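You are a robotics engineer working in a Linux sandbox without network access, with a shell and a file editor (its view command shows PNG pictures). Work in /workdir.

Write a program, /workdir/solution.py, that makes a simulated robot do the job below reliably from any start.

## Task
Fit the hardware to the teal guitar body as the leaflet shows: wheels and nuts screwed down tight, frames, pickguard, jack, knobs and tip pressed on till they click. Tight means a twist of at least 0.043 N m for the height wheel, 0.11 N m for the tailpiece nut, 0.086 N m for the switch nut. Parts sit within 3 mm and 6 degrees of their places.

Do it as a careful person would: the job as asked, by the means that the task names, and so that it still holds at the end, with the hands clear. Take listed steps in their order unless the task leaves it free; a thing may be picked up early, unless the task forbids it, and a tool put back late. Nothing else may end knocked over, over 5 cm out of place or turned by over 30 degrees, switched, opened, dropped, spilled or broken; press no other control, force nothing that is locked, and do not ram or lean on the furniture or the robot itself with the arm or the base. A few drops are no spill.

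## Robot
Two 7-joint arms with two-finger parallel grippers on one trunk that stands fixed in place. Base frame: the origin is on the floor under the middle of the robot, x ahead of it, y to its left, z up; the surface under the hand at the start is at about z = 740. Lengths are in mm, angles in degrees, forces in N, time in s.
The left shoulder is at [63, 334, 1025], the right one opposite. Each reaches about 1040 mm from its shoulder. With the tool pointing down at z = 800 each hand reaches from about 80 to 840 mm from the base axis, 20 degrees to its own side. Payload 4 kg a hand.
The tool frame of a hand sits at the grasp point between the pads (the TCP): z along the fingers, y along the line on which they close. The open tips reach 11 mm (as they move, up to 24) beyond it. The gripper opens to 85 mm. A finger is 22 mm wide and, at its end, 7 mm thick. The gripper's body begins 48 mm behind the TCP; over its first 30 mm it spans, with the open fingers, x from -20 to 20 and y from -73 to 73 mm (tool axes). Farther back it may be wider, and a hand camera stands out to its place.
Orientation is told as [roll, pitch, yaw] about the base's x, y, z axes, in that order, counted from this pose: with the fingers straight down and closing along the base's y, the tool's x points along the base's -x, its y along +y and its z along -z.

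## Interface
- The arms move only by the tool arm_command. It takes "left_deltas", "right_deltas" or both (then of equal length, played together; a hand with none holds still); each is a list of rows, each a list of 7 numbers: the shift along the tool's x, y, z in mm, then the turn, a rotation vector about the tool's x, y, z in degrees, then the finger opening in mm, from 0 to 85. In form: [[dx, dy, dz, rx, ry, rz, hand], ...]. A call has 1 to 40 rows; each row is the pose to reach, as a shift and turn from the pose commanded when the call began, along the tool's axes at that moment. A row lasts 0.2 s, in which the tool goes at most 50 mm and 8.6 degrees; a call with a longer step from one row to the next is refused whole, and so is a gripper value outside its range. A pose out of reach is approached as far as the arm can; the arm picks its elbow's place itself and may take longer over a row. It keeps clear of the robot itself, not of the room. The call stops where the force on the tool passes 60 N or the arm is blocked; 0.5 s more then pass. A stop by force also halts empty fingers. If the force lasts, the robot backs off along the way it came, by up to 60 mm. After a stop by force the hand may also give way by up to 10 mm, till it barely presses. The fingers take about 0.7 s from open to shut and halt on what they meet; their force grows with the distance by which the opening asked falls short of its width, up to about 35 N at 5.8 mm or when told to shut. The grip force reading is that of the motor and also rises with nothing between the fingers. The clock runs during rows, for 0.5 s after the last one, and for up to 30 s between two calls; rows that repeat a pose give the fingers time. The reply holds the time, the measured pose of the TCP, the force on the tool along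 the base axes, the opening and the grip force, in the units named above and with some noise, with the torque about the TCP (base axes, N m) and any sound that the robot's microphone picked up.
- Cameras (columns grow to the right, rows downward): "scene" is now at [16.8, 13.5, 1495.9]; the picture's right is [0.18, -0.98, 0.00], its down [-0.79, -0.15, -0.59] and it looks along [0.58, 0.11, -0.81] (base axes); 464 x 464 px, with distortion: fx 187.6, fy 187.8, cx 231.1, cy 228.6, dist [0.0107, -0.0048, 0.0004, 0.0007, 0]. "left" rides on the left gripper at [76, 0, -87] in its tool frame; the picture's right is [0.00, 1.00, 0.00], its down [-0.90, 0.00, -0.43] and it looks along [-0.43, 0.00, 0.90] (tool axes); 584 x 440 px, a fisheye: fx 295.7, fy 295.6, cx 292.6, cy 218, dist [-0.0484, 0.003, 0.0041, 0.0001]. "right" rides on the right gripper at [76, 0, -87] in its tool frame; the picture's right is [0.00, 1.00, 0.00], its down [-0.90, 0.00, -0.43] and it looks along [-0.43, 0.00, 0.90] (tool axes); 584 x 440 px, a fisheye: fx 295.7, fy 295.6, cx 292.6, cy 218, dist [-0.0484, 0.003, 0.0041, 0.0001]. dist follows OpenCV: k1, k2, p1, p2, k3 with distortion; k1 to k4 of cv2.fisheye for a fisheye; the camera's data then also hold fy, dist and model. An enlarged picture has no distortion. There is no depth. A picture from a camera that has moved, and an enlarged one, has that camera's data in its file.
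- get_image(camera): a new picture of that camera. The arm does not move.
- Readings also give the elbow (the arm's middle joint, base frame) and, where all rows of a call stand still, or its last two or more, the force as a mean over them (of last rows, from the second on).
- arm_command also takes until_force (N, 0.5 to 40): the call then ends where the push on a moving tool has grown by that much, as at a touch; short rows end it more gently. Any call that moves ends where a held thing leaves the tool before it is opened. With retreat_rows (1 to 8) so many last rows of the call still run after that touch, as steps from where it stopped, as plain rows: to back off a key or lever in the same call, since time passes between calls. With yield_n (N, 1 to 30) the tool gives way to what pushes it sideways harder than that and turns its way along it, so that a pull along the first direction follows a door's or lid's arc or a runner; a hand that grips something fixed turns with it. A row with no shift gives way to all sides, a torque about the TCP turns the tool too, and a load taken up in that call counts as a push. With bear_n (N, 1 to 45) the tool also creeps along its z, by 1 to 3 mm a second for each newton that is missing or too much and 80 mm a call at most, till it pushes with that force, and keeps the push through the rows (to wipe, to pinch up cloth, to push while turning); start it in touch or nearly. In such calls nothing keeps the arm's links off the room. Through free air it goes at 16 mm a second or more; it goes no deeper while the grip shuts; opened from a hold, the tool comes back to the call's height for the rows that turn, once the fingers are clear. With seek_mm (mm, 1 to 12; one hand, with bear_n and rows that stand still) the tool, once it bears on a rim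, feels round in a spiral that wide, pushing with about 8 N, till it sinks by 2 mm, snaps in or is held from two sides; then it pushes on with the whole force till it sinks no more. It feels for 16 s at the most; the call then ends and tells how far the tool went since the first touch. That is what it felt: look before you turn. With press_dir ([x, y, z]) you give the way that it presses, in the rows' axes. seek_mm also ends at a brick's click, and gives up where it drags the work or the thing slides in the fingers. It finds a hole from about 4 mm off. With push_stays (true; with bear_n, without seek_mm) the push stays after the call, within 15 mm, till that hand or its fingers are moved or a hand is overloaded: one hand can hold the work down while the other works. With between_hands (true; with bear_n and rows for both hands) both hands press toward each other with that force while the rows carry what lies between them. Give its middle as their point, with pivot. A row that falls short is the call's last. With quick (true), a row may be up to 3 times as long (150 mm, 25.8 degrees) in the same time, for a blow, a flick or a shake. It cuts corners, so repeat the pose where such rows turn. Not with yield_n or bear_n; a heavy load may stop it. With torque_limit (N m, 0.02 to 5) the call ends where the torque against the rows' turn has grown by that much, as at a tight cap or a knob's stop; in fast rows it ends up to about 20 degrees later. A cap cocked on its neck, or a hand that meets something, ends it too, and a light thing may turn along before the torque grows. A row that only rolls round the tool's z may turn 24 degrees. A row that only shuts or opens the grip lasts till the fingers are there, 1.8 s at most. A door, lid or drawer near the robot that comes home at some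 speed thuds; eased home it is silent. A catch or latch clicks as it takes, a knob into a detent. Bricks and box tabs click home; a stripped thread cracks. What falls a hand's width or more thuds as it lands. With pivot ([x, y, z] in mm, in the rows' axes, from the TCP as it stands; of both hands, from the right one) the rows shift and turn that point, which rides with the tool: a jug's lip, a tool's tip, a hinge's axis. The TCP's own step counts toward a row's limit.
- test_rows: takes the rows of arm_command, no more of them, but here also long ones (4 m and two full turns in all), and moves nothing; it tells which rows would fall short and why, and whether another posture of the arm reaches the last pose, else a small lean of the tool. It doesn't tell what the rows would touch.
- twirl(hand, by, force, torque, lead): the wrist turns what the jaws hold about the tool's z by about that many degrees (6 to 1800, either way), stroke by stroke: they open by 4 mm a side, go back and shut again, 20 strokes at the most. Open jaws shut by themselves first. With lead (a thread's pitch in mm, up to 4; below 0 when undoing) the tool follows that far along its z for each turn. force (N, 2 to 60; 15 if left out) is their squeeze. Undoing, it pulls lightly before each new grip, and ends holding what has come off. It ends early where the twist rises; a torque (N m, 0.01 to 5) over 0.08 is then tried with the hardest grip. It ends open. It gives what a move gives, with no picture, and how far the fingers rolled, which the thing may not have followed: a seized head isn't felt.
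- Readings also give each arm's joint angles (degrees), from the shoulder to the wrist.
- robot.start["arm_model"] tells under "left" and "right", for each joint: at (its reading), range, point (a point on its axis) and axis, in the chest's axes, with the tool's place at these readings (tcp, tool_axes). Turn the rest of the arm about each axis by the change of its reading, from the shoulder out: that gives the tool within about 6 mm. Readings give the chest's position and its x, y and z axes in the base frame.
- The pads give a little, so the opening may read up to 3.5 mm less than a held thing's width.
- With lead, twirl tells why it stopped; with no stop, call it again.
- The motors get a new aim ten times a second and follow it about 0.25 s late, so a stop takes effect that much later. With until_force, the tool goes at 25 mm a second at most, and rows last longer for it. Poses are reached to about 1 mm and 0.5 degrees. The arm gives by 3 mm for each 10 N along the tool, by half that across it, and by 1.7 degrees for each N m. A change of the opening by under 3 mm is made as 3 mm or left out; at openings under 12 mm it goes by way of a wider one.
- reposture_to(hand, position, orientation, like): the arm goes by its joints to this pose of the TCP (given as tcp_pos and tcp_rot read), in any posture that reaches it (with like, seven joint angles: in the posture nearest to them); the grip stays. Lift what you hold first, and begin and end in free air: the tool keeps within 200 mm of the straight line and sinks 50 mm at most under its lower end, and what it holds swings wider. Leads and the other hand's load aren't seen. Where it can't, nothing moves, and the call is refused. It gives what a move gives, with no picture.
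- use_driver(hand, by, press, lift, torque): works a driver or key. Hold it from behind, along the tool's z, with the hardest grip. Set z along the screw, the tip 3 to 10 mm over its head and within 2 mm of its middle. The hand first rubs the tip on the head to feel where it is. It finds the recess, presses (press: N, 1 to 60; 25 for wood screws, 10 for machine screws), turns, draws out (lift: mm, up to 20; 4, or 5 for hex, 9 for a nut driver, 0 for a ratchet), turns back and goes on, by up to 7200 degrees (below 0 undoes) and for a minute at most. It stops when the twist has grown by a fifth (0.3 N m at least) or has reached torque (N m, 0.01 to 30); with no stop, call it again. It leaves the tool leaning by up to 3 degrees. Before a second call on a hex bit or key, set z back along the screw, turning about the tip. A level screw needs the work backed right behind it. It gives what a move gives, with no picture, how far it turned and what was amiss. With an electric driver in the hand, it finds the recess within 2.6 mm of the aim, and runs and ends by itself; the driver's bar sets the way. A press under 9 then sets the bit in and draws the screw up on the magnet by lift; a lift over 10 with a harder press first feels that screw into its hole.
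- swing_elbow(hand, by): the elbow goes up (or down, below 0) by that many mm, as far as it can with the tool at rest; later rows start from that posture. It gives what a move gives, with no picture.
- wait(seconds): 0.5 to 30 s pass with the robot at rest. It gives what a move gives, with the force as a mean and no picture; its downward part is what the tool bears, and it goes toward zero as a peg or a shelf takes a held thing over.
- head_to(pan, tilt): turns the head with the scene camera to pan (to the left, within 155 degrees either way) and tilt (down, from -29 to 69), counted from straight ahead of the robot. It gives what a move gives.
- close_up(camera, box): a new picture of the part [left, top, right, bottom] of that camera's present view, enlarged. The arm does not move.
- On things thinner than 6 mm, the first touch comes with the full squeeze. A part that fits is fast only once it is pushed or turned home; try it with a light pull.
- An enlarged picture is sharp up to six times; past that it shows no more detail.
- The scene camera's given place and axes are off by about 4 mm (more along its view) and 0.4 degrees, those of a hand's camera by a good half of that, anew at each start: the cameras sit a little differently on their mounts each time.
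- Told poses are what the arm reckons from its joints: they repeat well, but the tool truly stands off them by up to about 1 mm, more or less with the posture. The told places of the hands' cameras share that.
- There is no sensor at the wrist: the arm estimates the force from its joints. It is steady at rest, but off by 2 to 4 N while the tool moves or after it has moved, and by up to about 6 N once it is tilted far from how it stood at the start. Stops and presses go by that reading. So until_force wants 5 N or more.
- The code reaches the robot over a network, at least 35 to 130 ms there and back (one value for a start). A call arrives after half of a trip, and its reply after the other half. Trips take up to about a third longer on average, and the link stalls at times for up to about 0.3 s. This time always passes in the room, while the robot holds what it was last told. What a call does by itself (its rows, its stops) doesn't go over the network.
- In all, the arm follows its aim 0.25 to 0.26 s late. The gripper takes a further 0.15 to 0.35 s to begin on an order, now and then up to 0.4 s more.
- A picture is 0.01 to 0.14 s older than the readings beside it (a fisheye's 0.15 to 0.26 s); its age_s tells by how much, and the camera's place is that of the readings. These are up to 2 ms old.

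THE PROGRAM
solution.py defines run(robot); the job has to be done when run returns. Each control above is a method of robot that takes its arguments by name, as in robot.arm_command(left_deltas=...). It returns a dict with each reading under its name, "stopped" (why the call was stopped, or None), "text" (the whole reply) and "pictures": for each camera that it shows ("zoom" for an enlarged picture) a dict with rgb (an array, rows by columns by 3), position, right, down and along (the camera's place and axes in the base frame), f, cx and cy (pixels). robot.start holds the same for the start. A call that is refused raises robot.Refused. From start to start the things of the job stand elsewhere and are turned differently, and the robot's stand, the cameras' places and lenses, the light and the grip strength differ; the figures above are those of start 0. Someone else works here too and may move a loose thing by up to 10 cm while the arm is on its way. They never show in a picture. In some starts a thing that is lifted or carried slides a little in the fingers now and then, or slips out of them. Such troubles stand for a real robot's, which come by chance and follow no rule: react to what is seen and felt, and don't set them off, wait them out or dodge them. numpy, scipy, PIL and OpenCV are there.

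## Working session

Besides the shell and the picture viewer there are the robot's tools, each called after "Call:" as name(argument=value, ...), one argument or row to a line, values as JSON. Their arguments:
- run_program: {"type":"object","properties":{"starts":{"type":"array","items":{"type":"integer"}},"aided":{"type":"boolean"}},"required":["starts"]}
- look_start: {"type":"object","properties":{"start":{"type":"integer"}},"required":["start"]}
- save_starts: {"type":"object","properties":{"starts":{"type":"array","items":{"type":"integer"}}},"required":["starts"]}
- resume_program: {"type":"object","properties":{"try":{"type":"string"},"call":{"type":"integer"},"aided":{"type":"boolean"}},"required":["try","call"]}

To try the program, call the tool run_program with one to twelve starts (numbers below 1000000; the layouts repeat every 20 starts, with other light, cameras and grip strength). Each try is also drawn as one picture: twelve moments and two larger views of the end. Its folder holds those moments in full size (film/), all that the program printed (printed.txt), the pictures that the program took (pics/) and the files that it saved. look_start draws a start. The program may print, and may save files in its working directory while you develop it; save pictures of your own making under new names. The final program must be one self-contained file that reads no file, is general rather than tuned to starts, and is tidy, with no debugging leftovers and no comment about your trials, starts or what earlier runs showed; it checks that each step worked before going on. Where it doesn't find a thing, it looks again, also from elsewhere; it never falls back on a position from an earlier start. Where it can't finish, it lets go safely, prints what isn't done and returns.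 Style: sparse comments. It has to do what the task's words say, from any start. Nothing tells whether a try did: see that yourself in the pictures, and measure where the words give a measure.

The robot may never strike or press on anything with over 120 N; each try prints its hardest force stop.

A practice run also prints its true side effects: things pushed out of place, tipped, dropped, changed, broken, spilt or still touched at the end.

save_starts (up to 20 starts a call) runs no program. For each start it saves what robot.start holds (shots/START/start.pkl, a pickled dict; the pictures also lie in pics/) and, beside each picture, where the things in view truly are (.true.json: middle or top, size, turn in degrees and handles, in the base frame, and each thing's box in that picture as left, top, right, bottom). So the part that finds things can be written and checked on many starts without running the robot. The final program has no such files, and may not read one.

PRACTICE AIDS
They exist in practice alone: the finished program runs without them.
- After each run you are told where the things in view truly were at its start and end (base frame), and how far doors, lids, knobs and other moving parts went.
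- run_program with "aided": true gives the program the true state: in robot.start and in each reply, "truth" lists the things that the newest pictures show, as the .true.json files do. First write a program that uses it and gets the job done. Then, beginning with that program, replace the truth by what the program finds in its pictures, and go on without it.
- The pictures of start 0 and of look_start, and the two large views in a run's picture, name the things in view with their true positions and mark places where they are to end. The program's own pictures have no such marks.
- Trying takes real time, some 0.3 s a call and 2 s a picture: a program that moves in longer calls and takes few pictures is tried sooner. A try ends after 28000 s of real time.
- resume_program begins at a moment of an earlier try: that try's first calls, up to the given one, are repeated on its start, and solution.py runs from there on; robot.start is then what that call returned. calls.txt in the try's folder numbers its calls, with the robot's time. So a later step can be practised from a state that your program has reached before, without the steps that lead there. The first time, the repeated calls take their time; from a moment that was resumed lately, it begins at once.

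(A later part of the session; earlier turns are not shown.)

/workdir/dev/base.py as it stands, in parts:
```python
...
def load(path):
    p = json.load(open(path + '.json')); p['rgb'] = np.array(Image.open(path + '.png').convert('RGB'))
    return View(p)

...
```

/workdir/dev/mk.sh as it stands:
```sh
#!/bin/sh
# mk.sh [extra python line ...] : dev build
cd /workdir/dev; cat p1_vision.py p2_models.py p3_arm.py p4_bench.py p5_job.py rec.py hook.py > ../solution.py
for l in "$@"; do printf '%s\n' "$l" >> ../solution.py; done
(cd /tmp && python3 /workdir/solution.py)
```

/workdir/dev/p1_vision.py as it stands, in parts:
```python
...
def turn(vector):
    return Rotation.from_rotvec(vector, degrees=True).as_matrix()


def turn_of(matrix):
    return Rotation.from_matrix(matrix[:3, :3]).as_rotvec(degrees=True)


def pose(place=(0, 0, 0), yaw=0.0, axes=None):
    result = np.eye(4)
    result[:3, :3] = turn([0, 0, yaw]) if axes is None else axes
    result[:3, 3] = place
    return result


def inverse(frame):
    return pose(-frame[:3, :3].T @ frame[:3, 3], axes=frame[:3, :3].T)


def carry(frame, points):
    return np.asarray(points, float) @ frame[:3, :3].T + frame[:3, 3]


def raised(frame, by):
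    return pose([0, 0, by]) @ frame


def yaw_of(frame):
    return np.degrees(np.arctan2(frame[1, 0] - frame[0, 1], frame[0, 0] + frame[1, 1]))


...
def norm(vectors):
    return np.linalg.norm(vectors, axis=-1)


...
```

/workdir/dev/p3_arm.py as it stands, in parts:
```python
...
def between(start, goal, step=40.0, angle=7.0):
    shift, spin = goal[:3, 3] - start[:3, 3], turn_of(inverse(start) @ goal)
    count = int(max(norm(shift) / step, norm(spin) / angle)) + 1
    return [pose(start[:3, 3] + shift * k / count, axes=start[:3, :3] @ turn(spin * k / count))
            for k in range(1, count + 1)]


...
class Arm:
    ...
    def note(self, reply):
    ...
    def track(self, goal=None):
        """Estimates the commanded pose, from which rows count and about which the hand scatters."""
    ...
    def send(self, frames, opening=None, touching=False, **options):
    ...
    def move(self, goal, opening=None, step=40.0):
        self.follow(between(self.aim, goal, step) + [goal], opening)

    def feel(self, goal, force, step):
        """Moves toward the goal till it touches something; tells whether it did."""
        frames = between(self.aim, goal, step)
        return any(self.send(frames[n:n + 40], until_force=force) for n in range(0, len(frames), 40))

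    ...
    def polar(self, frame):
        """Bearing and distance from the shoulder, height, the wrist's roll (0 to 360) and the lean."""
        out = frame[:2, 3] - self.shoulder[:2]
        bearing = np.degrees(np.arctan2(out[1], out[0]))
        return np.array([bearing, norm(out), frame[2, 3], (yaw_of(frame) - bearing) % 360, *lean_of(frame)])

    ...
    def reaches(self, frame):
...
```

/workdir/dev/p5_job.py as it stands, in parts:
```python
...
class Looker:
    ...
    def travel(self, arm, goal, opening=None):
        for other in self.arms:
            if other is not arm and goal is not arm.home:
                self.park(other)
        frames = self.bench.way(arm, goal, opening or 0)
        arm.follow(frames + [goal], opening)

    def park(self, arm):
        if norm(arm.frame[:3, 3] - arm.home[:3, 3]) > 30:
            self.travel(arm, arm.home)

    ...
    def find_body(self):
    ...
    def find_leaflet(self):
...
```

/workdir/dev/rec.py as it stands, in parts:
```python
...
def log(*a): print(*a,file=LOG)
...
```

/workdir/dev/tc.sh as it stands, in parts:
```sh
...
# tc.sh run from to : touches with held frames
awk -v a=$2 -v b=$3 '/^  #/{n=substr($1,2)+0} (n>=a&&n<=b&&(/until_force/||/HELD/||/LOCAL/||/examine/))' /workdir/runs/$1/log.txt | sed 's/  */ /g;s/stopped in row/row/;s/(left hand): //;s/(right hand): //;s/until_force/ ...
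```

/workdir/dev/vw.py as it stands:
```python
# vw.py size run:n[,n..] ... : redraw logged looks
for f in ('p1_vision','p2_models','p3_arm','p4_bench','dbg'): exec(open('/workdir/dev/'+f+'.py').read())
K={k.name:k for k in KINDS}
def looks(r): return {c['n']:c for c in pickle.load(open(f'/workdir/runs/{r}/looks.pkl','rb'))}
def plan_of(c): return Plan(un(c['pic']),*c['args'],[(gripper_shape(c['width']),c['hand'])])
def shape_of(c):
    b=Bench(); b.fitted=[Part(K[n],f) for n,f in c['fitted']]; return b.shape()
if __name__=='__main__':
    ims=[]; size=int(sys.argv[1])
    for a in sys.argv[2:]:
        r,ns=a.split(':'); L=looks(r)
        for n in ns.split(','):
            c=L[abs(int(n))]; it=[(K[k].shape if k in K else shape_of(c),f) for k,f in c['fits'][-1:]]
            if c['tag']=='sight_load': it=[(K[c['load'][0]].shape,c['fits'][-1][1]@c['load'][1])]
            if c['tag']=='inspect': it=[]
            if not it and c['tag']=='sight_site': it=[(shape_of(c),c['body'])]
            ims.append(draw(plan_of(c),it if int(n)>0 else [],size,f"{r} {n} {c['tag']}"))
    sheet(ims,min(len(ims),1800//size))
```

```bash
cd /workdir/dev; awk '/^  #652 /,/^  #680 /' ../runs/023_start11/log.txt | sed 's/  */ /g;s/q7.*ez [0-9]*//;s/stopped in row/row/;s/(right hand): //' | cut -c1-170
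```

```text
 #652 1335.6 r wait seconds=0.5 > 417.6 -153.0 844.7 | -0.1 3.1 -104.9 F 1.7 1.5 -1.5 Mz 0.07 w 22.9 0.0 
 LOOK 653 examine swiip:0.71 heiel:0.33 fit 0.80 [ 418.77 -148.86 740. ] [-0. 0. -0.] tone [-0.5 0.8 1.21]
 EXAM switch tip[ 419.2 -148.2 740. ] -> switch tip[ 418.8 -148.9 740. ]
 #654 1337.1 r 4r w23 > 418.5 -151.7 794.2 | -0.1 3.0 -104.9 F -0.7 3.3 0.0 Mz 0.03 w 22.9 0.0 
 #655 1339.1 r 7r w23 until_force=9 > 418.3 -149.9 769.3 | -0.1 3.0 -104.9 F -2.7 1.1 0.4 Mz -0.03 w 22.9 0.0 
 #656 1340.4 r 2r w0 > 418.3 -149.8 769.2 | -0.1 3.0 -104.9 F -2.6 1.1 0.4 Mz -0.02 w 10.7 27.2 
 #657 1341.6 r 3r w0 > 419.1 -149.7 781.4 | 0.0 3.0 -104.9 F -2.0 1.4 -2.0 Mz 0.04 w 10.7 27.0 
> insert right switch tip@(88.0, -147.0) [1941s]
 #658 1345.3 r 15r w0 > 686.5 -15.9 859.8 | 0.0 3.1 -104.9 F -0.5 -0.1 -0.8 Mz -0.14 w 10.7 26.7 
 #659 1346.4 r wait seconds=0.5 > 686.3 -16.0 859.5 | -0.1 3.0 -104.9 F -0.4 -0.1 -0.6 Mz -0.14 w 10.7 27.3 
 LOOK 660 sight_site other:0.72 fit 0.57 [597.43 132.07 787.04] [0. 0. 0.08]
 LOCAL [ 0.21 -0.17 0. ] [ 0. 0. -0.]
 #661 1347.8 r 2r w0 > 685.6 -15.8 860.4 | 0.0 3.1 -104.9 F 1.6 0.6 -1.7 Mz -0.02 w 10.7 26.5 
 #662 1348.8 r wait seconds=0.5 > 685.5 -15.8 859.9 | -0.1 3.0 -104.9 F 1.3 0.8 -1.8 Mz -0.02 w 10.7 27.2 
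 LOOK 663 sight_load other:0.70 other:0.69 fit 0.66 [685.36 -16.18 859.9 ] [ 2.61 2.17 -104.88]
 HELD [ 0.94 -0.04 -29.19] [ -2.74 -2.24 104.86]
 #664 1350.6 r 3r w0 > 685.3 -15.5 843.6 | -0.1 3.0 -104.9 F -0.8 1.8 -0.8 Mz 0.03 w 10.7 26.6 
 #665 1353.5 r 10r w0 until_force=7 > 685.7 -15.6 834.6 | -0.1 3.0 -104.9 F -0.1 0.7 0.1 Mz 0.15 w 10.7 26.6  row 10 TOUCH
 FELT switch_tip right 0.16 0.17 18.37 -1.2
 #666 1354.9 r 2r w18 > 685.7 -15.5 834.6 | -0.1 3.0 -104.9 F -0.6 0.9 -0.4 Mz 0.16 w 17.8 0.1 
 FOOT [ 88.33 -147.27 18.37] [-0.06 0.02 -0.09]
> press right switch tip@(88.0, -147.0) [1970s]
 #667 1356.0 r 3r w18 > 685.9 -15.1 856.0 | -0.1 3.0 -104.9 F -1.0 2.0 -0.1 Mz -0.07 w 17.8 0.0 
 #668 1357.0 r 2r w0 > 684.9 -15.0 854.3 | -0.1 0.0 -104.8 F 1.7 2.0 -1.1 Mz 0.0 w 0.0 21.8 
 #669 1361.7 r 26r w0 until_force=30 > 686.3 -14.6 847.4 | 0.1 0.5 -104.9 F -1.9 1.6 3.8 Mz -0.06 w 0.0 16.6  row 21 TOUCH
 #670 1362.7 r 2r w0 > 684.7 -14.9 851.9 | -0.1 -0.4 -104.9 F -1.2 1.6 -2.0 Mz -0.1 w 0.0 21.9 
 #671 1368.6 r 25r w0 until_force=40 > 688.0 -14.1 847.2 | 0.7 0.4 -105.1 F -0.9 0.4 3.6 Mz 0.0 w 0.0 21.6  row 25 TOUCH
 #672 1369.5 r 2r w0 > 684.8 -14.4 851.7 | -0.2 0.1 -104.6 F 1.9 0.7 -1.3 Mz 0.11 w 0.0 21.8 
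!! press Setback('the switch tip did not click')
 #673 1370.9 r 4r w0 > 685.4 -14.4 891.9 | -0.2 0.1 -104.6 F -0.4 0.8 -1.0 Mz -0.03 w 0.0 21.8 
> press right switch tip@(88.0, -147.0) [2002s]
 #674 1372.2 r 4r w0 > 685.0 -15.0 856.6 | -0.2 0.1 -104.6 F 1.3 0.3 -0.9 Mz -0.01 w 0.0 22.0 
 #675 1373.2 r 2r w0 > 686.0 -14.6 852.7 | 0.0 -0.4 -105.1 F -0.5 0.5 -1.0 Mz 0.0 w 0.0 21.9 
 #676 1378.2 r 26r w0 until_force=30 > 688.9 -13.1 847.9 | 0.7 0.5 -104.7 F -0.8 0.4 2.5 Mz -0.03 w 0.0 21.8  row 22 TOUCH
 #677 1379.1 r 2r w0 > 684.8 -15.3 851.8 | 0.0 -0.1 -104.8 F -2.1 1.0 -2.8 Mz -0.01 w 0.0 22.0 
 #678 1384.9 r 25r w0 until_force=40 > 688.1 -14.1 848.1 | 0.8 0.6 -104.8 F -1.8 -0.5 2.0 Mz 0.04 w 0.0 21.7  row 25 TOUCH
 #679 1385.9 r 2r w0 > 685.3 -14.1 851.8 | -0.1 -0.1 -104.8 F -0.3 1.6 -0.8 Mz -0.13 w 0.0 21.7 
!! press Setback('the switch tip did not click')
 #680 1387.2 r 4r w0 > 685.2 -14.4 892.0 | 0.0 -0.1 -104.8 F -1.3 0.6 -1.1 Mz 0.02 w 0.0 22.1 
```

```bash
cd /workdir/dev; cat > rg.sh <<'E'
#!/bin/sh
# rg.sh run from to [width] : all log lines between two calls (max 70 lines)
awk -v a=$2 -v b=$3 '/^  #/{n=substr($1,2)+0} (n>=a&&n<=b&&!/wait seconds/&&!/EXAM/)' /workdir/runs/$1/log.txt | sed 's/  */ /g;s/stopped in row/row/;s/(left hand): //;s/(right hand): //;s/until_force/uf/;s/ Mz.* w / w /;s/q7.*ez [0-9]*//;s/\[ /[/g;s/quick=True/Q/' | cut -c1-${4:-140} | head -70
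E
chmod +x rg.sh
./rg.sh 023_start13 618 632; ./rg.sh 023_start21 412 438
```

```text
 #618 1187.3 r 11r w0 uf=7 > 617.5 207.0 820.4 | 0.2 15.1 -148.3 F 2.8 -0.4 0.0 w 15.9 37.9  row 11 TOUCH
 FELT jack right -0.14 0.46 -5.91 -0.9
 #619 1188.7 r 2r w23 > 618.4 207.1 822.3 | 0.2 15.2 -148.3 F 1.4 0.0 1.0 w 22.8 0.1 
 FOOT [76.32 127.79 -4. ] [-0.2 -0.26 60.69]
 #620 1195.1 r 29r w23 > 385.6 -651.3 1001.0 | -1.1 -2.2 57.4 F 0.8 0.5 1.4 w 22.8 0.0 
 #621 1197.0 r 7r w23 > 260.4 -679.4 1025.4 | 0.1 -0.1 30.0 F 0.9 -0.3 -0.8 w 22.8 0.1 
 #622 1202.2 l 23r w40 > 623.0 210.6 872.1 | -0.2 0.0 -178.6 F -0.1 0.1 -0.5 w 39.9 0.1 
 LOOK 624 sight_site other:0.54 fit 0.39 [549.9 80.53 787.02] [0. -0. 2.49]
 LOCAL [0.06 0.15 -0. ] [-0. -0. 0.]
> press left jack@(75.0, 128.0) [1739s]
 #625 1205.3 l 5r w40 > 622.8 210.5 835.7 | -0.2 0.0 -178.5 F -0.1 -0.8 -0.6 w 39.9 0.0 
 #626 1206.8 l 2r w0 > 619.4 211.4 833.0 | -0.2 0.0 -178.5 F -1.8 -1.5 0.4 w 0.0 30.1 
 #627 1211.8 l 26r w0 uf=30 > 619.5 211.0 821.1 | 0.2 0.1 -178.6 F -2.6 1.2 4.1 w 0.0 27.9  heard: snap row 22 TOUCH
 #628 1213.0 l 3r w0 > 619.4 212.2 831.7 | -0.3 0.2 -178.7 F -1.2 -1.3 -0.3 w 0.0 29.6 
 #629 1214.1 l 3r w23 > 618.8 212.1 871.6 | -0.2 0.2 -178.6 F -0.1 -1.4 -0.1 w 22.8 0.0 
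 LOOK 631 inspect jacck:0.32
 LOOK 632 sight_site other:0.53 fit 0.34 [550.74 79.62 787.02] [0. 0. 3.64]
 LOCAL [0.07 0.21 0. ] [0. 0. 0.]
 LOOK 633 inspect jacck:0.31
 LOOK 634 sight_site other:0.54 fit 0.25 [551.48 78.94 787.01] [-0. 0. 4.5]
 LOCAL [0.11 0.02 -0. ] [0. -0. -0.]
!! inspect Setback('the jack is not seen in its place')
 #412 926.4 r 11r w0 uf=6 > 475.1 154.2 827.0 | -0.5 2.4 -74.9 F -0.3 -1.4 1.8 w 15.5 37.4 
 #413 927.8 r 2r w23 > 475.3 154.9 826.6 | -0.2 2.3 -74.9 F 0.5 -1.5 1.0 w 22.8 0.0 
 FOOT [-70.83 20.9 -3.97] [-0.02 0. 44.83]
 #414 929.2 r 4r w23 > 475.2 153.1 867.5 | -0.2 2.3 -74.9 F 1.0 -1.0 0.1 w 22.8 0.0 
> pick left jack[475.5 152.7 787. ] jack@(75.0, 128.0) [1242s]
 #415 934.6 r 21r w23 > 533.3 -475.6 966.8 | -0.6 -0.7 130.3 F 1.7 -0.4 1.2 w 22.8 0.2 
 #416 938.3 r 15r w23 > 259.4 -679.7 1024.1 | 0.1 0.0 30.1 F 1.4 -0.6 0.5 w 22.8 0.0 
 #417 943.5 l 21r w28 > 475.1 152.4 900.6 | -0.1 0.1 -164.9 F -1.5 0.2 0.2 w 28.0 0.1 
 LOOK 419 examine jacck:0.71 heiel:0.48 fit 0.69 [474.95 156.52 787. ] [0. 0. 45.1] tone [0.16 0.11 0.06]
 #420 946.4 l 4r w28 > 475.6 157.2 850.1 | -0.1 0.1 -164.8 F -0.7 -0.4 0.0 w 28.0 0.0 
 #421 948.4 l 7r w28 uf=9 > 475.0 156.4 826.2 | -0.1 0.1 -164.8 F -0.4 -0.7 1.3 w 28.0 0.1 
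 #422 950.1 l 2r w0 > 475.4 156.6 826.4 | -0.1 0.1 -164.8 F -0.4 -0.3 1.9 w 15.5 38.4 
 #423 951.3 l 3r w0 > 474.9 156.8 838.4 | -0.1 0.1 -164.8 F -1.3 -1.4 -1.1 w 15.5 38.1 
> insert left jack@(75.0, 128.0) [1268s]
 #424 954.0 l 10r w0 > 621.9 261.1 863.9 | 0.0 0.0 -149.8 F -0.7 0.6 -1.8 w 15.5 38.3 
 LOOK 426 sight_site other:0.73 fit 0.50 [551.67 130.22 787. ] [0. -0. 1.37]
 LOCAL [-0.01 -0.01 -0. ] [0. -0. -0.]
 #427 956.9 l 2r w0 > 624.0 260.2 864.8 | 0.0 0.0 -148.9 F -0.9 -1.0 -0.9 w 15.5 37.9 
 LOOK 429 sight_load other:0.73 other:0.64 fit 0.87 [620.65 258.17 860.68] [0.31 0.09 -148.89]
 HELD [4.22 -0.08 -43.72] [-0.15 0.17 -150.09]
 #430 960.2 l 4r w0 > 627.5 261.8 834.3 | 0.0 0.1 -148.8 F -0.7 -0.9 -0.1 w 15.5 37.8 
 #431 962.9 l 10r w0 uf=7 > 627.3 262.1 826.3 | 0.0 0.0 -148.9 F -1.8 0.9 0.3 w 15.5 37.9  row 10 TOUCH
 FELT jack left -0.05 0.01 -4.42 0.6
 #432 964.4 l 2r w23 > 627.3 262.1 826.3 | 0.0 0.0 -148.8 F -1.6 1.0 -0.1 w 22.8 0.1 
 FOOT [75.05 128. -4.42] [-0.1 -0.14 59.74]
> press left jack@(75.0, 128.0) [1300s]
 #433 965.4 l 2r w23 > 627.4 262.1 835.6 | 0.0 0.0 -148.8 F -1.0 -0.2 -0.5 w 22.8 0.1 
 #434 966.5 l 2r w0 > 623.2 259.6 832.5 | 0.0 0.0 -148.8 F -0.9 0.0 0.2 w 0.0 30.5 
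 #435 970.1 l 26r w0 uf=30 > 624.0 260.0 830.1 | -0.1 0.0 -148.8 F -2.4 -0.8 3.4 w 0.0 30.9  row 15 TOUCH
 #436 971.1 l 2r w0 > 622.9 259.9 832.2 | 0.0 0.0 -148.8 F -0.9 0.3 0.1 w 0.0 30.3 
 #437 975.4 l 26r w0 uf=40 > 624.2 260.1 830.1 | -0.1 -0.1 -148.8 F -1.3 -0.6 2.4 w 0.0 30.6  row 18 TOUCH
 #438 976.4 l 2r w0 > 622.4 259.8 831.6 | 0.0 0.0 -148.8 F 0.8 0.1 0.0 w 0.0 30.8 
!! press Setback('the jack did not click')
```

```bash
cd /workdir/dev; grep -h "LOOK \(62[6-9]\|63[01]\) " ../runs/023_start13/log.txt | cut -c1-60; grep -h "held thing left" ../runs/02[01]*/log.txt | grep "^  #" | sed 's/  */ /g;s/ F .*ez//' | cut -c1-120
```

```text
  LOOK 631 inspect jacck:0.32
 #132 203.7 l 24r w14 > 563.9 94.8 862.6 | -0.2 -0.3 -127.4 1291 stopped in row 3 (left hand): the held thing left the t
 #140 220.5 l 21r w14 > 515.1 143.8 863.3 | 0.1 -0.3 -127.6 1321 stopped in row 3 (left hand): the held thing left the t
 #131 213.4 l 27r w14 > 514.8 -12.2 862.4 | 0.0 0.2 -143.3 1283 stopped in row 3 (left hand): the held thing left the to
 #127 192.8 l 19r w14 > 460.8 186.9 861.8 | -0.1 0.0 -113.6 1300 stopped in row 3 (left hand): the held thing left the t
 #150 240.8 l 26r w14 > 564.1 42.2 861.8 | -0.1 0.1 -127.4 1273 stopped in row 3 (left hand): the held thing left the to
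 #139 214.2 l 20r w14 > 462.2 136.1 862.6 | 0.1 0.2 -128.3 1285 stopped in row 3 (left hand): the held thing left the to
 #311 822.4 l 24r w25 quick=True > 439.9 237.7 820.9 | 0.0 -1.6 151.8 1385 stopped in row 20 (left hand): the held thing
 #353 1032.2 l 24r w25 quick=True > 441.8 235.7 822.0 | -0.1 -1.1 156.3 1373 stopped in row 20 (left hand): the held thi
 #313 806.1 l 24r w25 quick=True > 550.9 177.1 823.0 | -0.4 0.3 153.5 1340 stopped in row 20 (left hand): the held thing
 #321 825.9 l 40r w25 quick=True > 551.1 183.1 823.9 | -0.4 0.8 173.9 1335 stopped in row 19 (left hand): the held thing
```

```bash
cd /workdir/dev; cat > hd.py <<'E'
# hd.py run : loads whose sighting moved a lot
import sys,glob
sys.argv,run=sys.argv[:1],sys.argv[1]
__name__='x'
exec(open('/workdir/dev/vw.py').read())
for d in sorted(glob.glob(f'/workdir/runs/{run}*')):
    r=d.split('/')[-1]
    for n,c in looks(r).items():
        if c['tag']=='sight_load':
            old=c['load'][1]; new=inverse(c['hand'])@c['fits'][-1][1]@old
            dd=new[:3,3]-old[:3,3]; a=turn_of(new@inverse(old))
            if norm(dd)>1.5 or norm(a)>3.5: print(r,n,c['load'][0],dd,a,[round(s,2) for _,s in c['scores']])
E
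python3 hd.py 023
```

```text
023_start11 310 pickup [ 0.55  0.04 -5.75] [0.02 0.06 0.15] [0.34, 0.7]
023_start13 154 height wheel [ 1.55 -0.01  1.09] [  0.   -15.15   0.03] [0.78, 0.84]
023_start13 491 pickup [ 0.36 -0.04 -3.93] [-0.   -0.43  0.1 ] [0.47, 0.71]
023_start21 410 jack [ 3.76  0.25 -4.67] [ 0.   -2.22 -0.01] [0.72, 0.78]
023_start21 429 jack [ 3.7  -0.08 -4.32] [-0.01  0.24  0.01] [0.64, 0.73]
023_start21 496 knob [ 0.68 -0.08 -3.44] [-0.   17.81  0.01] [0.64, 0.7]
023_start21 548 knob [0.82 0.22 5.7 ] [  0.01 -29.72  -0.01] [0.59, 0.65]
023_start3 488 knob [-0.59  0.1   2.96] [ 0.01 -5.57 -0.01] [0.65, 0.7]
023_start3 678 switch ring [-0.86  0.03  1.14] [ 0.   -4.55 -0.01] [0.56, 0.72]
```

```bash
cd /workdir/dev; python3 vw.py 360 023_start11:310 023_start13:154,-154 023_start21:429,-429,496,-496,548,-548 023_start3:488,-488,678 023_start6:$(grep "LOOK.*sight_load" ../runs/023_start6/log.txt | awk '$2>546&&$2<578{print $2}' | head -1) 023_start13:-631,632
```

```text
(no output)
```

View /workdir/pics/t.png

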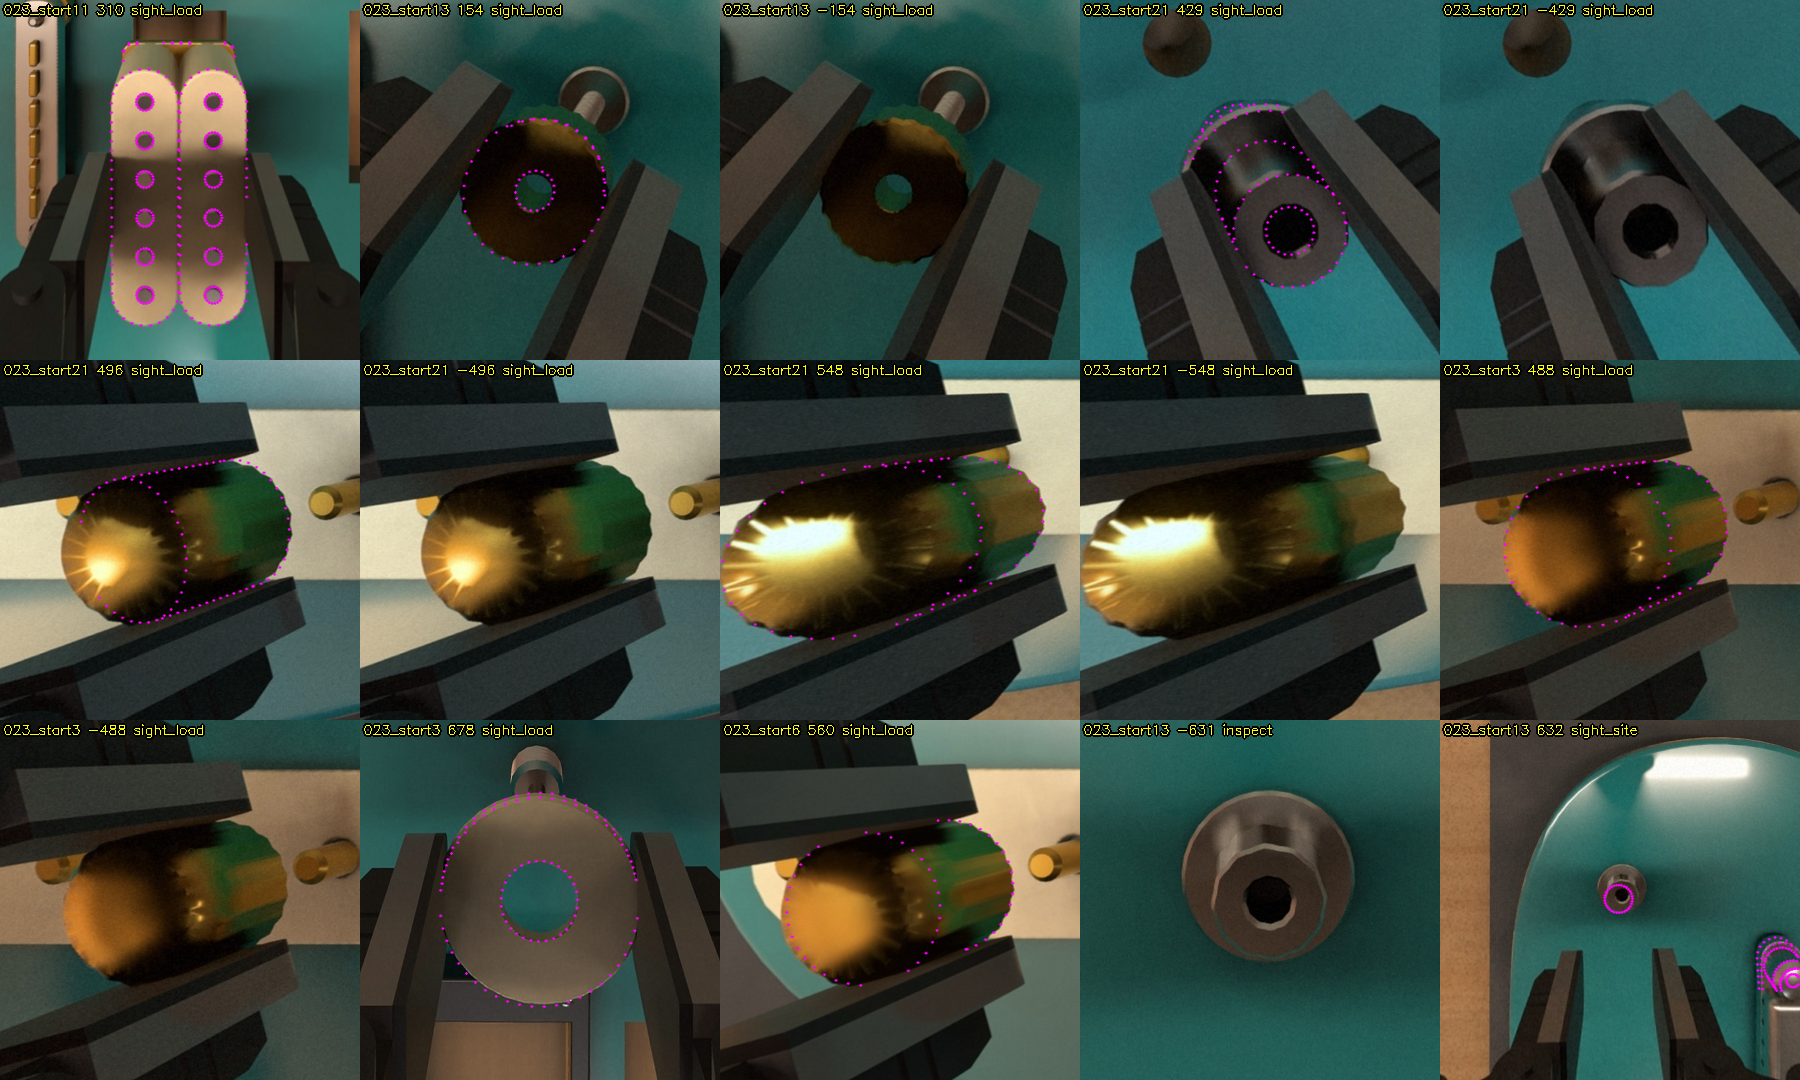

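```bash
cd /workdir; python3 -c "
import pickle,numpy as np,glob
np.set_printoptions(suppress=True,precision=2,linewidth=200)
for n in (0,3,7,13):
    s=pickle.load(open(f'shots/{n}/start.pkl','rb'))
    print(n,s['chest position'],s['chest axes'][0])
    for side in ('left','right'):
        m=s['arm_model'][side]
        print(side,m['at'],m['range'] if n==0 else m['range'][0], s[side+'_elbow'])
        if n==0: print(np.array(m['point']).tolist(),np.array(m['axis']).round(2).tolist(),m['tcp'])
"; cat dev/q7.py dev/fake.py
```

```text
0 [0.1, -0.0, 1024.7] [1.0, 0.0004, 0.0]
left [39.35, 21.43, 64.99, 81.27, -19.32, 89.29, -155.74] [[-175.0, 175.0], [-126.0, 126.0], [-175.0, 175.0], [2.0, 145.0], [-175.0, 175.0], [-117.0, 117.0], [-175.0, 175.0]] [189.0, 235.9, 1414.0]
[[60.0, 330.0, -128.4], [63.4, 334.2, 0.0], [126.9, 290.4, 195.8], [188.8, 236.1, 389.6], [381.2, 316.3, 385.1], [477.9, 359.6, 383.9], [478.1, 359.6, 216.4]] [[0.0, 0.0, -1.0], [0.63, 0.77, 0.0], [0.28, -0.23, 0.93], [-0.38, 0.86, 0.33], [0.91, 0.41, -0.01], [-0.41, 0.91, 0.0], [0.0, 0.0, -1.0]] [478.2, 359.6, 74.4]
right [34.41, 16.8, -9.66, 89.98, 2.91, 73.44, 135.52] [[-175.0, 175.0], [-126.0, 126.0], [-175.0, 175.0], [2.0, 145.0], [-175.0, 175.0], [-117.0, 117.0], [-175.0, 175.0]] [163.0, -265.9, 1428.1]
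[[60.0, -330.0, -128.4], [63.0, -334.4, 0.0], [116.8, -305.3, 201.4], [162.5, -266.4, 403.1], [300.7, -121.7, 344.1], [373.0, -50.4, 314.0], [372.9, -50.3, 146.5]] [[0.0, 0.0, 1.0], [-0.57, 0.82, 0.0], [-0.24, -0.16, -0.96], [-0.69, 0.72, 0.05], [-0.68, -0.67, 0.28], [-0.7, 0.71, -0.0], [-0.0, -0.0, 1.0]] [373.0, -50.3, 4.5]
3 [-0.0, -0.0, 1024.8] [1.0, 0.0, 0.0]
left [116.04, -39.93, 74.61, 96.2, 38.43, 94.86, 138.07] [-175.0, 175.0] [186.2, 564.1, 1350.8]
right [14.83, 20.87, -22.68, 78.94, 7.98, 81.76, 142.73] [-175.0, 175.0] [204.0, -298.0, 1419.2]
7 [-0.0, 0.1, 1024.9] [1.0, 0.0, 0.0]
left [-31.71, 40.09, -76.8, 78.97, 38.81, 90.1, 138.87] [-175.0, 175.0] [280.9, 479.0, 1351.1]
right [9.47, 35.53, -32.28, 68.63, 18.43, 80.73, 140.24] [-175.0, 175.0] [300.1, -295.8, 1369.0]
13 [0.0, -0.1, 1024.7] [1.0, 0.0004, 0.0]
left [-45.77, 40.5, -73.82, 87.36, 39.06, 81.59, 149.86] [-175.0, 175.0] [240.2, 528.9, 1349.0]
right [18.59, 23.55, -21.77, 76.44, 8.65, 81.64, 140.1] [-175.0, 175.0] [219.1, -282.9, 1411.0]
import sys,re,glob,numpy as np
for f in sorted(sum([glob.glob(f'/workdir/runs/{r}*/log.txt') for r in sys.argv[1:]],[])):
    out=[]; last={}
    for l in open(f):
        m=re.match(r'  #(\d+) \S+ (\w).*> (\S+) (\S+) (\S+) \| (\S+) (\S+) (\S+) F.*q7 (\S+) ez (\d+)',l)
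        if not m: continue
        n,h=m[1],m[2]; x,y,z,r,p,yaw,q7,ez=map(float,m.groups()[2:]); s=1 if h=='l' else -1
        az=np.degrees(np.arctan2(y-s*334,x-63)); roll=(yaw-az)%360; d=(180-s*q7-roll+180)%360-180
        if abs(d)>35 and abs(d-last.get(h,0))>12: out.append(f'#{n}{h} d{d:.0f} r{np.hypot(y-s*334,x-63):.0f} z{z:.0f} roll{roll:.0f} tilt{np.hypot(r,p):.0f} ez{ez:.0f}')
        last[h]=d
    print(f.split('/')[-2],'; '.join(out[:14]))
# kinematic stand-in for planner tests: python3 fake.py layouts...
for f in ('p1_vision','p2_models','p3_arm','p4_bench','p5_job','dbg'): exec(compile(open(f+'.py').read(),f+'.py','exec'))
import traceback,time
T=pickle.load(open('truth0.pkl','rb')); Bs=pickle.load(open('bodies.pkl','rb'))
class Fake:
    Refused=KeyError
    def __init__(s,n):
        s.start=pickle.load(open(f'../shots/{n%20}/start.pkl','rb')); s.r=dict(s.start); s.t=0
    def arm_command(s,until_force=None,quick=False,**k):
        (key,rows),=k.items(); h=key.split('_')[0]; arm=[a for a in J.arms if a.side==h][0]
        f0=pose(s.r[h+'_tcp_pos'],axes=Rotation.from_euler('xyz',s.r[h+'_tcp_rot'],degrees=True).as_matrix()); last=f0
        assert len(rows)<=40
        for r in rows:
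            f=f0@pose(FLIP@r[:3],axes=turn(FLIP@r[3:6])); d=inverse(last)@f; last=f
            assert norm(d[:3,3])<=50*(1+2*quick) and norm(turn_of(d))<=8.6*(1+2*quick),(d[:3,3],turn_of(d))
            assert arm.stretch(f)<732,arm.stretch(f)
            if arm.strain(f)>172 and s.t>10: print('   strain',arm.strain(f),s.t)
        s.t+=len(rows)*.2+.6
        s.r.update({h+'_tcp_pos':f[:3,3],h+'_tcp_rot':Rotation.from_matrix(f[:3,:3]).as_euler('xyz',degrees=True),h+'_gripper_width':max(r[6],s.__dict__.get('w',0)),h+'_moment':[0,0,.3*(r[6]<16)],h+'_joint angles':[0]*6+[arm.sign*(180-arm.polar(f)[3])],'text':'heard: snap' if until_force else ''})
        return s.r
Fitter.examine=lambda s,arm,part,*a,**k: part
Fitter.sight_site=lambda s,*a,**k: s.bench.body
Arm.settle=lambda s:0
Fitter.sight_load=lambda s,*a,**k: True
def inspect(s,arm,site,spot):
    arm.move(raised(arm.aim,40)); s.bench.fitted.append(Part(site.kind,spot))
Fitter.inspect=inspect
_pick=Fitter.pick
def pick(s,arm,part,site):
    c,hold,w=s.bench.grasp(arm,part,site)[:3]; s.robot.w=w
    if c>6: print(f'   {part.kind.name} {arm.side} dist {norm(part.frame[:2,3]-arm.shoulder[:2]):.0f} cost {c:.0f} tilt {tilt_of(hold):.0f} w {w}')
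    _pick(s,arm,part,site)
Fitter.pick=pick
Fitter.survey=lambda s:0
ATTEMPTS=1
def lay(n):
    rng=np.random.default_rng(n); b=J.bench; b.body=Bs[n%20]; base=raised(b.body,-47)
    ps=[Part(NAMES[t['name']],from_truth(t)) for t in T[n%20]]
    for x in range(225,400,10):
        b.leaflet=base@pose([x,20,0],rng.uniform(-10,10))
        if all(max(depth_in(LEAFLET_BASE,q) for q in carry(inverse(b.leaflet),p.skin()[::5]))<-12 for p in ps): break
    for p in ps: b.add(p)
    while J.missing():
        k=J.missing()[0]; p=Part(k,base@pose([rng.uniform(-190,250),rng.uniform(-480,-260-k.radius),k.stand],rng.uniform(0,360)))
        if len(around(b.obstacles(),p.middle(),k.radius+16))==0 and norm(p.frame[:2,3]-J.arms[0].shoulder[:2])<800: b.add(p)
for n in map(int,sys.argv[1:]):
    t=time.time(); R=Fake(n); J=Fitter(R)
    for a in J.arms: J.park(a)
    lay(n)
    try: J.work()
    except Exception: traceback.print_exc(limit=-3)
    print(n,len(J.bench.fitted),f'sim {R.t:.0f} cpu {time.time()-t:.0f}')
```

```bash
cd /workdir; python3 -c "
import pickle,numpy as np,glob
np.set_printoptions(suppress=True,precision=0,linewidth=200)
for n in range(20):
    s=pickle.load(open(f'shots/{n}/start.pkl','rb'))
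    print(n,*[f\"{np.array(s[side+'_joint angles']).astype(int)} {np.array(s[side+'_tcp_pos']).astype(int)}\" for side in ('left','right')])
"; ls shots; head -3 runs/023_start21/log.txt runs/020_start1/log.txt runs/02*_start[246]9/log.txt runs/020_start9/log.txt| grep "#1 \|==" | cut -c1-170; head -5 runs/023_start3/calls.txt
```

```text
0 [  39   21   65   81  -19   89 -155] [ 478  359 1099] [ 34  16  -9  90   2  73 135] [ 373  -50 1029]
1 [  33   22   69   84  -21   87 -144] [ 467  419 1084] [ 21  25 -19  80   8  75 139] [ 455  -66 1021]
2 [  -9   27   35   79  -16   78 -134] [ 476  582 1019] [ 47  23   0  82   0  73 132] [ 375   18 1011]
3 [116 -39  74  96  38  94 138] [ 415  350 1073] [ 14  20 -22  78   8  81 142] [ 447 -104 1065]
4 [-41  29 -71  92  27  79 146] [ 457  293 1031] [ 13  21 -26  78   9  82 141] [ 448  -99 1064]
5 [  35   29   71   91  -27   79 -141] [ 481  402 1021] [ 14  24 -26  80  11  77 138] [ 452  -81 1032]
6 [  0  14 -31  83   7  84 149] [ 427  170 1094] [ -1  31 -38  76  19  78 143] [ 522 -151 1015]
7 [-31  40 -76  79  38  90 138] [ 514  267 1045] [  9  35 -32  68  18  80 140] [ 534  -93 1011]
8 [-28  19 -66  89  18  82 140] [ 413  201 1075] [  1  32 -37  73  19  80 142] [ 526 -135 1019]
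9 [  19   15   47   93  -11   76 -149] [ 439  447 1042] [ 41  18  -3  82   1  78 135] [ 375  -22 1053]
10 [ -9   9 -33  88   5  84 156] [ 406  214 1098] [  6  35 -34  70  19  79 140] [ 533 -105 1005]
11 [  28   26   48   85  -19   77 -158] [ 518  353 1018] [ 36  15  -7  81   1  83 136] [ 373  -45 1082]
12 [   0   32   43   73  -22   81 -138] [ 530  534 1018] [ 50  22   4  71  -1  86 133] [ 375   22 1082]
13 [-45  40 -73  87  39  81 149] [507 368 997] [ 18  23 -21  76   8  81 140] [ 453  -77 1057]
14 [ -8  17 -24  85   7  78 163] [ 477  261 1054] [  4  22 -36  83  13  78 139] [ 444 -119 1044]
15 [  2  17 -30  85   8  80 146] [ 434  151 1065] [-16  32 -54  82  26  78 141] [ 504 -201 1015]
16 [ -3  10 -28  89   5  80 154] [ 412  202 1081] [ -2  31 -38  79  19  75 144] [ 519 -161  999]
17 [  27   26   55   79  -21   85 -153] [ 515  385 1063] [ -3  19 -40  84  12  80 141] [ 435 -146 1063]
18 [  39   28   64   85  -25   82 -154] [ 506  337 1039] [ 33  16 -10  89   3  74 135] [ 372  -51 1037]
19 [  13   11   43   86   -7   85 -150] [ 418  467 1101] [ 50  23   3  80  -1  76 133] [ 375   20 1030]
0
1
10
11
12
13
14
15
16
17
18
19
2
3
4
5
6
7
8
9
==> runs/023_start21/log.txt <==
  #1 3.0 l  12r w85 > 260.2 680.7 1024.7 | -0.1 -0.1 -29.9 F -1.0 -0.4 -0.4 Mz 0.02 w 85.2 0.0 q7 -71.0 ez 1419
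==> runs/020_start1/log.txt <==
  #1 2.9 l  11r w85 > 259.6 680.5 1025.1 | 0.0 0.1 -29.9 F 0.3 1.7 2.3 Mz 0.01 w 85.2 0.0 q7 -69.8 ez 1417
==> runs/020_start9/log.txt <==
  #1 2.6 l  10r w85 > 260.2 680.2 1025.2 | 0.1 -0.1 -30.1 F 0.6 -0.5 1.2 Mz 0.11 w 85.1 0.0 q7 -74.9 ez 1425
1 5.0 s arm_command
2 9.5 s arm_command
3 11.1 s arm_command
4 15.9 s arm_command
5 20.5 s arm_commandhead: cannot open 'runs/02*_start[246]9/log.txt' for reading: No such file or directory
```

```bash
cd /workdir/dev; cat > x3.py <<'E'
def MAIN(job):
    R=job.robot; out=[]
    for arm in job.arms[::-1]:
        job.park(arm)
        b,_,_,roll=arm.polar(arm.home)[:4]
        like=[-arm.sign*b,18,0,88,0,74,arm.sign*(180-roll)]
        log('like',like)
        try:
            r=arm.note(R.reposture_to(hand=arm.side,position=arm.home[:3,3].tolist(),orientation=[0,0,float(yaw_of(arm.home))],like=[float(x) for x in like])); arm.track()
            print(arm.side,r[arm.side+'_joint angles'],r['t'])
        except R.Refused as e: print('refused',e)
    job.find_body(); job.find_leaflet()
    for arm in job.arms:
        for at in ((-118,-110),(-40,140),(100,20)):
            P=carry(job.bench.body,[*at,60]); b=arm.polar(pose(P))[0]
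            h=pose(P,b+180+(at[0]>0)*70)
            if not arm.reaches(h): continue
            job.travel(arm,h,0); arm.feel(raised(h,-45),6,1.5); c=raised(arm.frame,1.5); arm.move(c); 
            ax=turn([0,0,b])
            for d in ((0,0,0),(0,0,-8),(0,0,0),(-2,0,-8),(0,0,0),(-4,0,-8),(-4,2,-8),(0,0,0),(-6,0,-10),(0,0,0)):
                g=pose(ax@np.array(d,float))@c
                arm.send(between(arm.aim,g,2)+[g]*3,touching=True); r=R.wait(seconds=0.5)
                out.append((arm.side,b,d,g,arm.frame,{k:v for k,v in r.items() if k not in('pictures','truth')}))
            arm.move(raised(c,50))
    pickle.dump(out,open('out.pkl','wb'))
E
./mk.sh "$(cat x3.py)"
```

```text
(no output)
```

Call:
run_program(
  starts=[3,7,0],
  aided=true,
)

```text
start 3: the program ran to its end; ended at 311 s after 161 calls; force stops 0; side effects: none; picture: runs/024_start3/film.png
truly, at the start (base frame, mm): cream pickup middle [480.0, -395.0, 753.0], turned 135.0 degrees; black pickup middle [337.0, -293.0, 753.0], turned 63.0 degrees; guitar bridge middle [374.0, 490.0, 747.0], turned 69.0 degrees; tailpiece middle [419.0, 352.0, 748.0], turned 79.0 degrees; control plate middle [581.0, 397.0, 753.0], turned -93.0 degrees; switch ring middle [560.0, -381.0, 753.0], turned -78.0 degrees; pickup frame middle [461.0, -233.0, 744.0], turned -78.0 degrees; pickup frame middle [445.0, -315.0, 744.0], turned -96.0 degrees; height wheel middle [315.0, 572.0, 744.0], turned -128.0 degrees; tailpiece nut middle [514.0, 595.0, 747.0], turned -146.0 degrees; height wheel middle [258.0, 483.0, 744.0], turned -81.0 degrees; tailpiece nut middle [512.0, 341.0, 747.0], turned 155.0 degrees; gold dome knob middle [295.0, 333.0, 749.0], turned 122.0 degrees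; gold dome knob middle [482.0, 539.0, 749.0], turned 152.0 degrees; gold dome knob middle [293.0, 619.0, 749.0], turned 76.0 degrees; gold dome knob middle [515.0, 424.0, 749.0], turned 103.0 degrees
truly, at the end (base frame, mm): cream pickup middle [480.0, -395.0, 753.0], turned 135.0 degrees; black pickup middle [337.0, -293.0, 753.0], turned 63.0 degrees; guitar bridge middle [374.0, 490.0, 747.0], turned 69.0 degrees; tailpiece middle [419.0, 352.0, 748.0], turned 79.0 degrees; control plate middle [581.0, 397.0, 753.0], turned -93.0 degrees; switch ring middle [560.0, -381.0, 753.0], turned -78.0 degrees; pickup frame middle [461.0, -233.0, 744.0], turned -78.0 degrees; pickup frame middle [445.0, -315.0, 744.0], turned -96.0 degrees; height wheel middle [315.0, 572.0, 744.0], turned -128.0 degrees; tailpiece nut middle [514.0, 595.0, 747.0], turned -146.0 degrees; height wheel middle [258.0, 483.0, 744.0], turned -81.0 degrees; tailpiece nut middle [512.0, 341.0, 747.0], turned 155.0 degrees; gold dome knob middle [295.0, 333.0, 749.0], turned 122.0 degrees; gold dome knob middle [482.0, 539.0, 749.0], turned 152.0 degrees; gold dome knob middle [293.0, 619.0, 749.0], turned 76.0 degrees; gold dome knob middle [515.0, 424.0, 749.0], turned 103.0 degrees
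left [-62.5, 14.4, -2.7, 93.8, 0.7, 71.7, -90.3] 18.7
right [-63.6, 14.5, -4.0, 93.7, 1.1, 71.9, -90.9] 33.3

start 7: the program ran to its end; ended at 225 s after 113 calls; force stops 0; side effects: none; picture: runs/024_start7/film.png
truly, at the start (base frame, mm): cream pickup middle [543.0, -270.0, 753.0], turned -90.0 degrees; black pickup middle [418.0, -351.0, 753.0], turned -173.0 degrees; guitar bridge middle [637.0, 395.0, 747.0], turned -57.0 degrees; tailpiece middle [647.0, 493.0, 748.0], turned -16.0 degrees; control plate middle [748.0, 386.0, 753.0], turned -102.0 degrees; switch ring middle [718.0, -422.0, 753.0], turned -76.0 degrees; pickup frame middle [849.0, -385.0, 744.0], turned 12.0 degrees; pickup frame middle [573.0, -404.0, 744.0], turned 94.0 degrees; height wheel middle [436.0, 310.0, 744.0], turned 50.0 degrees; tailpiece nut middle [506.0, 466.0, 747.0], turned 33.0 degrees; height wheel middle [511.0, 510.0, 744.0], turned -153.0 degrees; tailpiece nut middle [573.0, 503.0, 747.0], turned -166.0 degrees; gold dome knob middle [479.0, 381.0, 749.0], turned -29.0 degrees; gold dome knob middle [403.0, 258.0, 749.0], turned 60.0 degrees; gold dome knob middle [662.0, 295.0, 749.0], turned -88.0 degrees; gold dome knob middle [557.0, 315.0, 749.0], turned -134.0 degrees
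truly, at the end (base frame, mm): cream pickup middle [543.0, -270.0, 753.0], turned -90.0 degrees; black pickup middle [418.0, -351.0, 753.0], turned -173.0 degrees; guitar bridge middle [637.0, 395.0, 747.0], turned -57.0 degrees; tailpiece middle [647.0, 493.0, 748.0], turned -16.0 degrees; control plate middle [748.0, 386.0, 753.0], turned -102.0 degrees; switch ring middle [718.0, -422.0, 753.0], turned -76.0 degrees; pickup frame middle [849.0, -385.0, 744.0], turned 12.0 degrees; pickup frame middle [573.0, -404.0, 744.0], turned 94.0 degrees; height wheel middle [436.0, 310.0, 744.0], turned 50.0 degrees; tailpiece nut middle [506.0, 466.0, 747.0], turned 33.0 degrees; height wheel middle [511.0, 510.0, 744.0], turned -153.0 degrees; tailpiece nut middle [573.0, 503.0, 747.0], turned -166.0 degrees; gold dome knob middle [479.0, 381.0, 749.0], turned -29.0 degrees; gold dome knob middle [403.0, 258.0, 749.0], turned 60.0 degrees; gold dome knob middle [662.0, 295.0, 749.0], turned -88.0 degrees; gold dome knob middle [557.0, 315.0, 749.0], turned -134.0 degrees
left [-63.8, 14.5, -4.3, 93.7, 1.2, 71.8, -90.7] 12.3
right [-63.1, 14.7, -3.3, 93.4, 0.7, 72.2, -90.5] 26.9

start 0: the program ran to its end; ended at 215 s after 111 calls; force stops 0; side effects: none; picture: runs/024_start0/film.png
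truly, at the start (base frame, mm): cream pickup middle [462.0, -229.0, 753.0], turned -96.0 degrees; black pickup middle [444.0, -316.0, 753.0], turned -84.0 degrees; guitar bridge middle [613.0, 358.0, 747.0], turned -91.0 degrees; tailpiece middle [621.0, 493.0, 748.0], turned 108.0 degrees; control plate middle [723.0, 450.0, 753.0], turned -79.0 degrees; switch ring middle [721.0, -400.0, 753.0], turned -97.0 degrees; pickup frame middle [642.0, -227.0, 744.0], turned -104.0 degrees; pickup frame middle [647.0, -310.0, 744.0], turned -99.0 degrees; height wheel middle [505.0, 376.0, 744.0], turned 58.0 degrees; tailpiece nut middle [435.0, 623.0, 747.0], turned -80.0 degrees; height wheel middle [765.0, 323.0, 744.0], turned 90.0 degrees; tailpiece nut middle [576.0, 557.0, 747.0], turned -78.0 degrees; gold dome knob middle [441.0, 389.0, 749.0], turned 102.0 degrees; gold dome knob middle [491.0, 487.0, 749.0], turned 94.0 degrees; gold dome knob middle [527.0, 561.0, 749.0], turned 73.0 degrees; gold dome knob middle [541.0, 327.0, 749.0], turned 147.0 degrees
truly, at the end (base frame, mm): cream pickup middle [462.0, -229.0, 753.0], turned -96.0 degrees; black pickup middle [444.0, -316.0, 753.0], turned -84.0 degrees; guitar bridge middle [613.0, 358.0, 747.0], turned -91.0 degrees; tailpiece middle [621.0, 493.0, 748.0], turned 108.0 degrees; control plate middle [723.0, 450.0, 753.0], turned -79.0 degrees; switch ring middle [721.0, -400.0, 753.0], turned -97.0 degrees; pickup frame middle [642.0, -227.0, 744.0], turned -104.0 degrees; pickup frame middle [647.0, -310.0, 744.0], turned -99.0 degrees; height wheel middle [505.0, 376.0, 744.0], turned 58.0 degrees; tailpiece nut middle [435.0, 623.0, 747.0], turned -80.0 degrees; height wheel middle [765.0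, 323.0, 744.0], turned 90.0 degrees; tailpiece nut middle [576.0, 557.0, 747.0], turned -78.0 degrees; gold dome knob middle [441.0, 389.0, 749.0], turned 102.0 degrees; gold dome knob middle [491.0, 487.0, 749.0], turned 94.0 degrees; gold dome knob middle [527.0, 561.0, 749.0], turned 73.0 degrees; gold dome knob middle [541.0, 327.0, 749.0], turned 147.0 degrees
left [-63.1, 14.6, -3.4, 93.5, 0.9, 72.1, -90.4] 6.8
right [-63.1, 14.6, -3.5, 93.6, 1.0, 72.0, -90.7] 22.2
```

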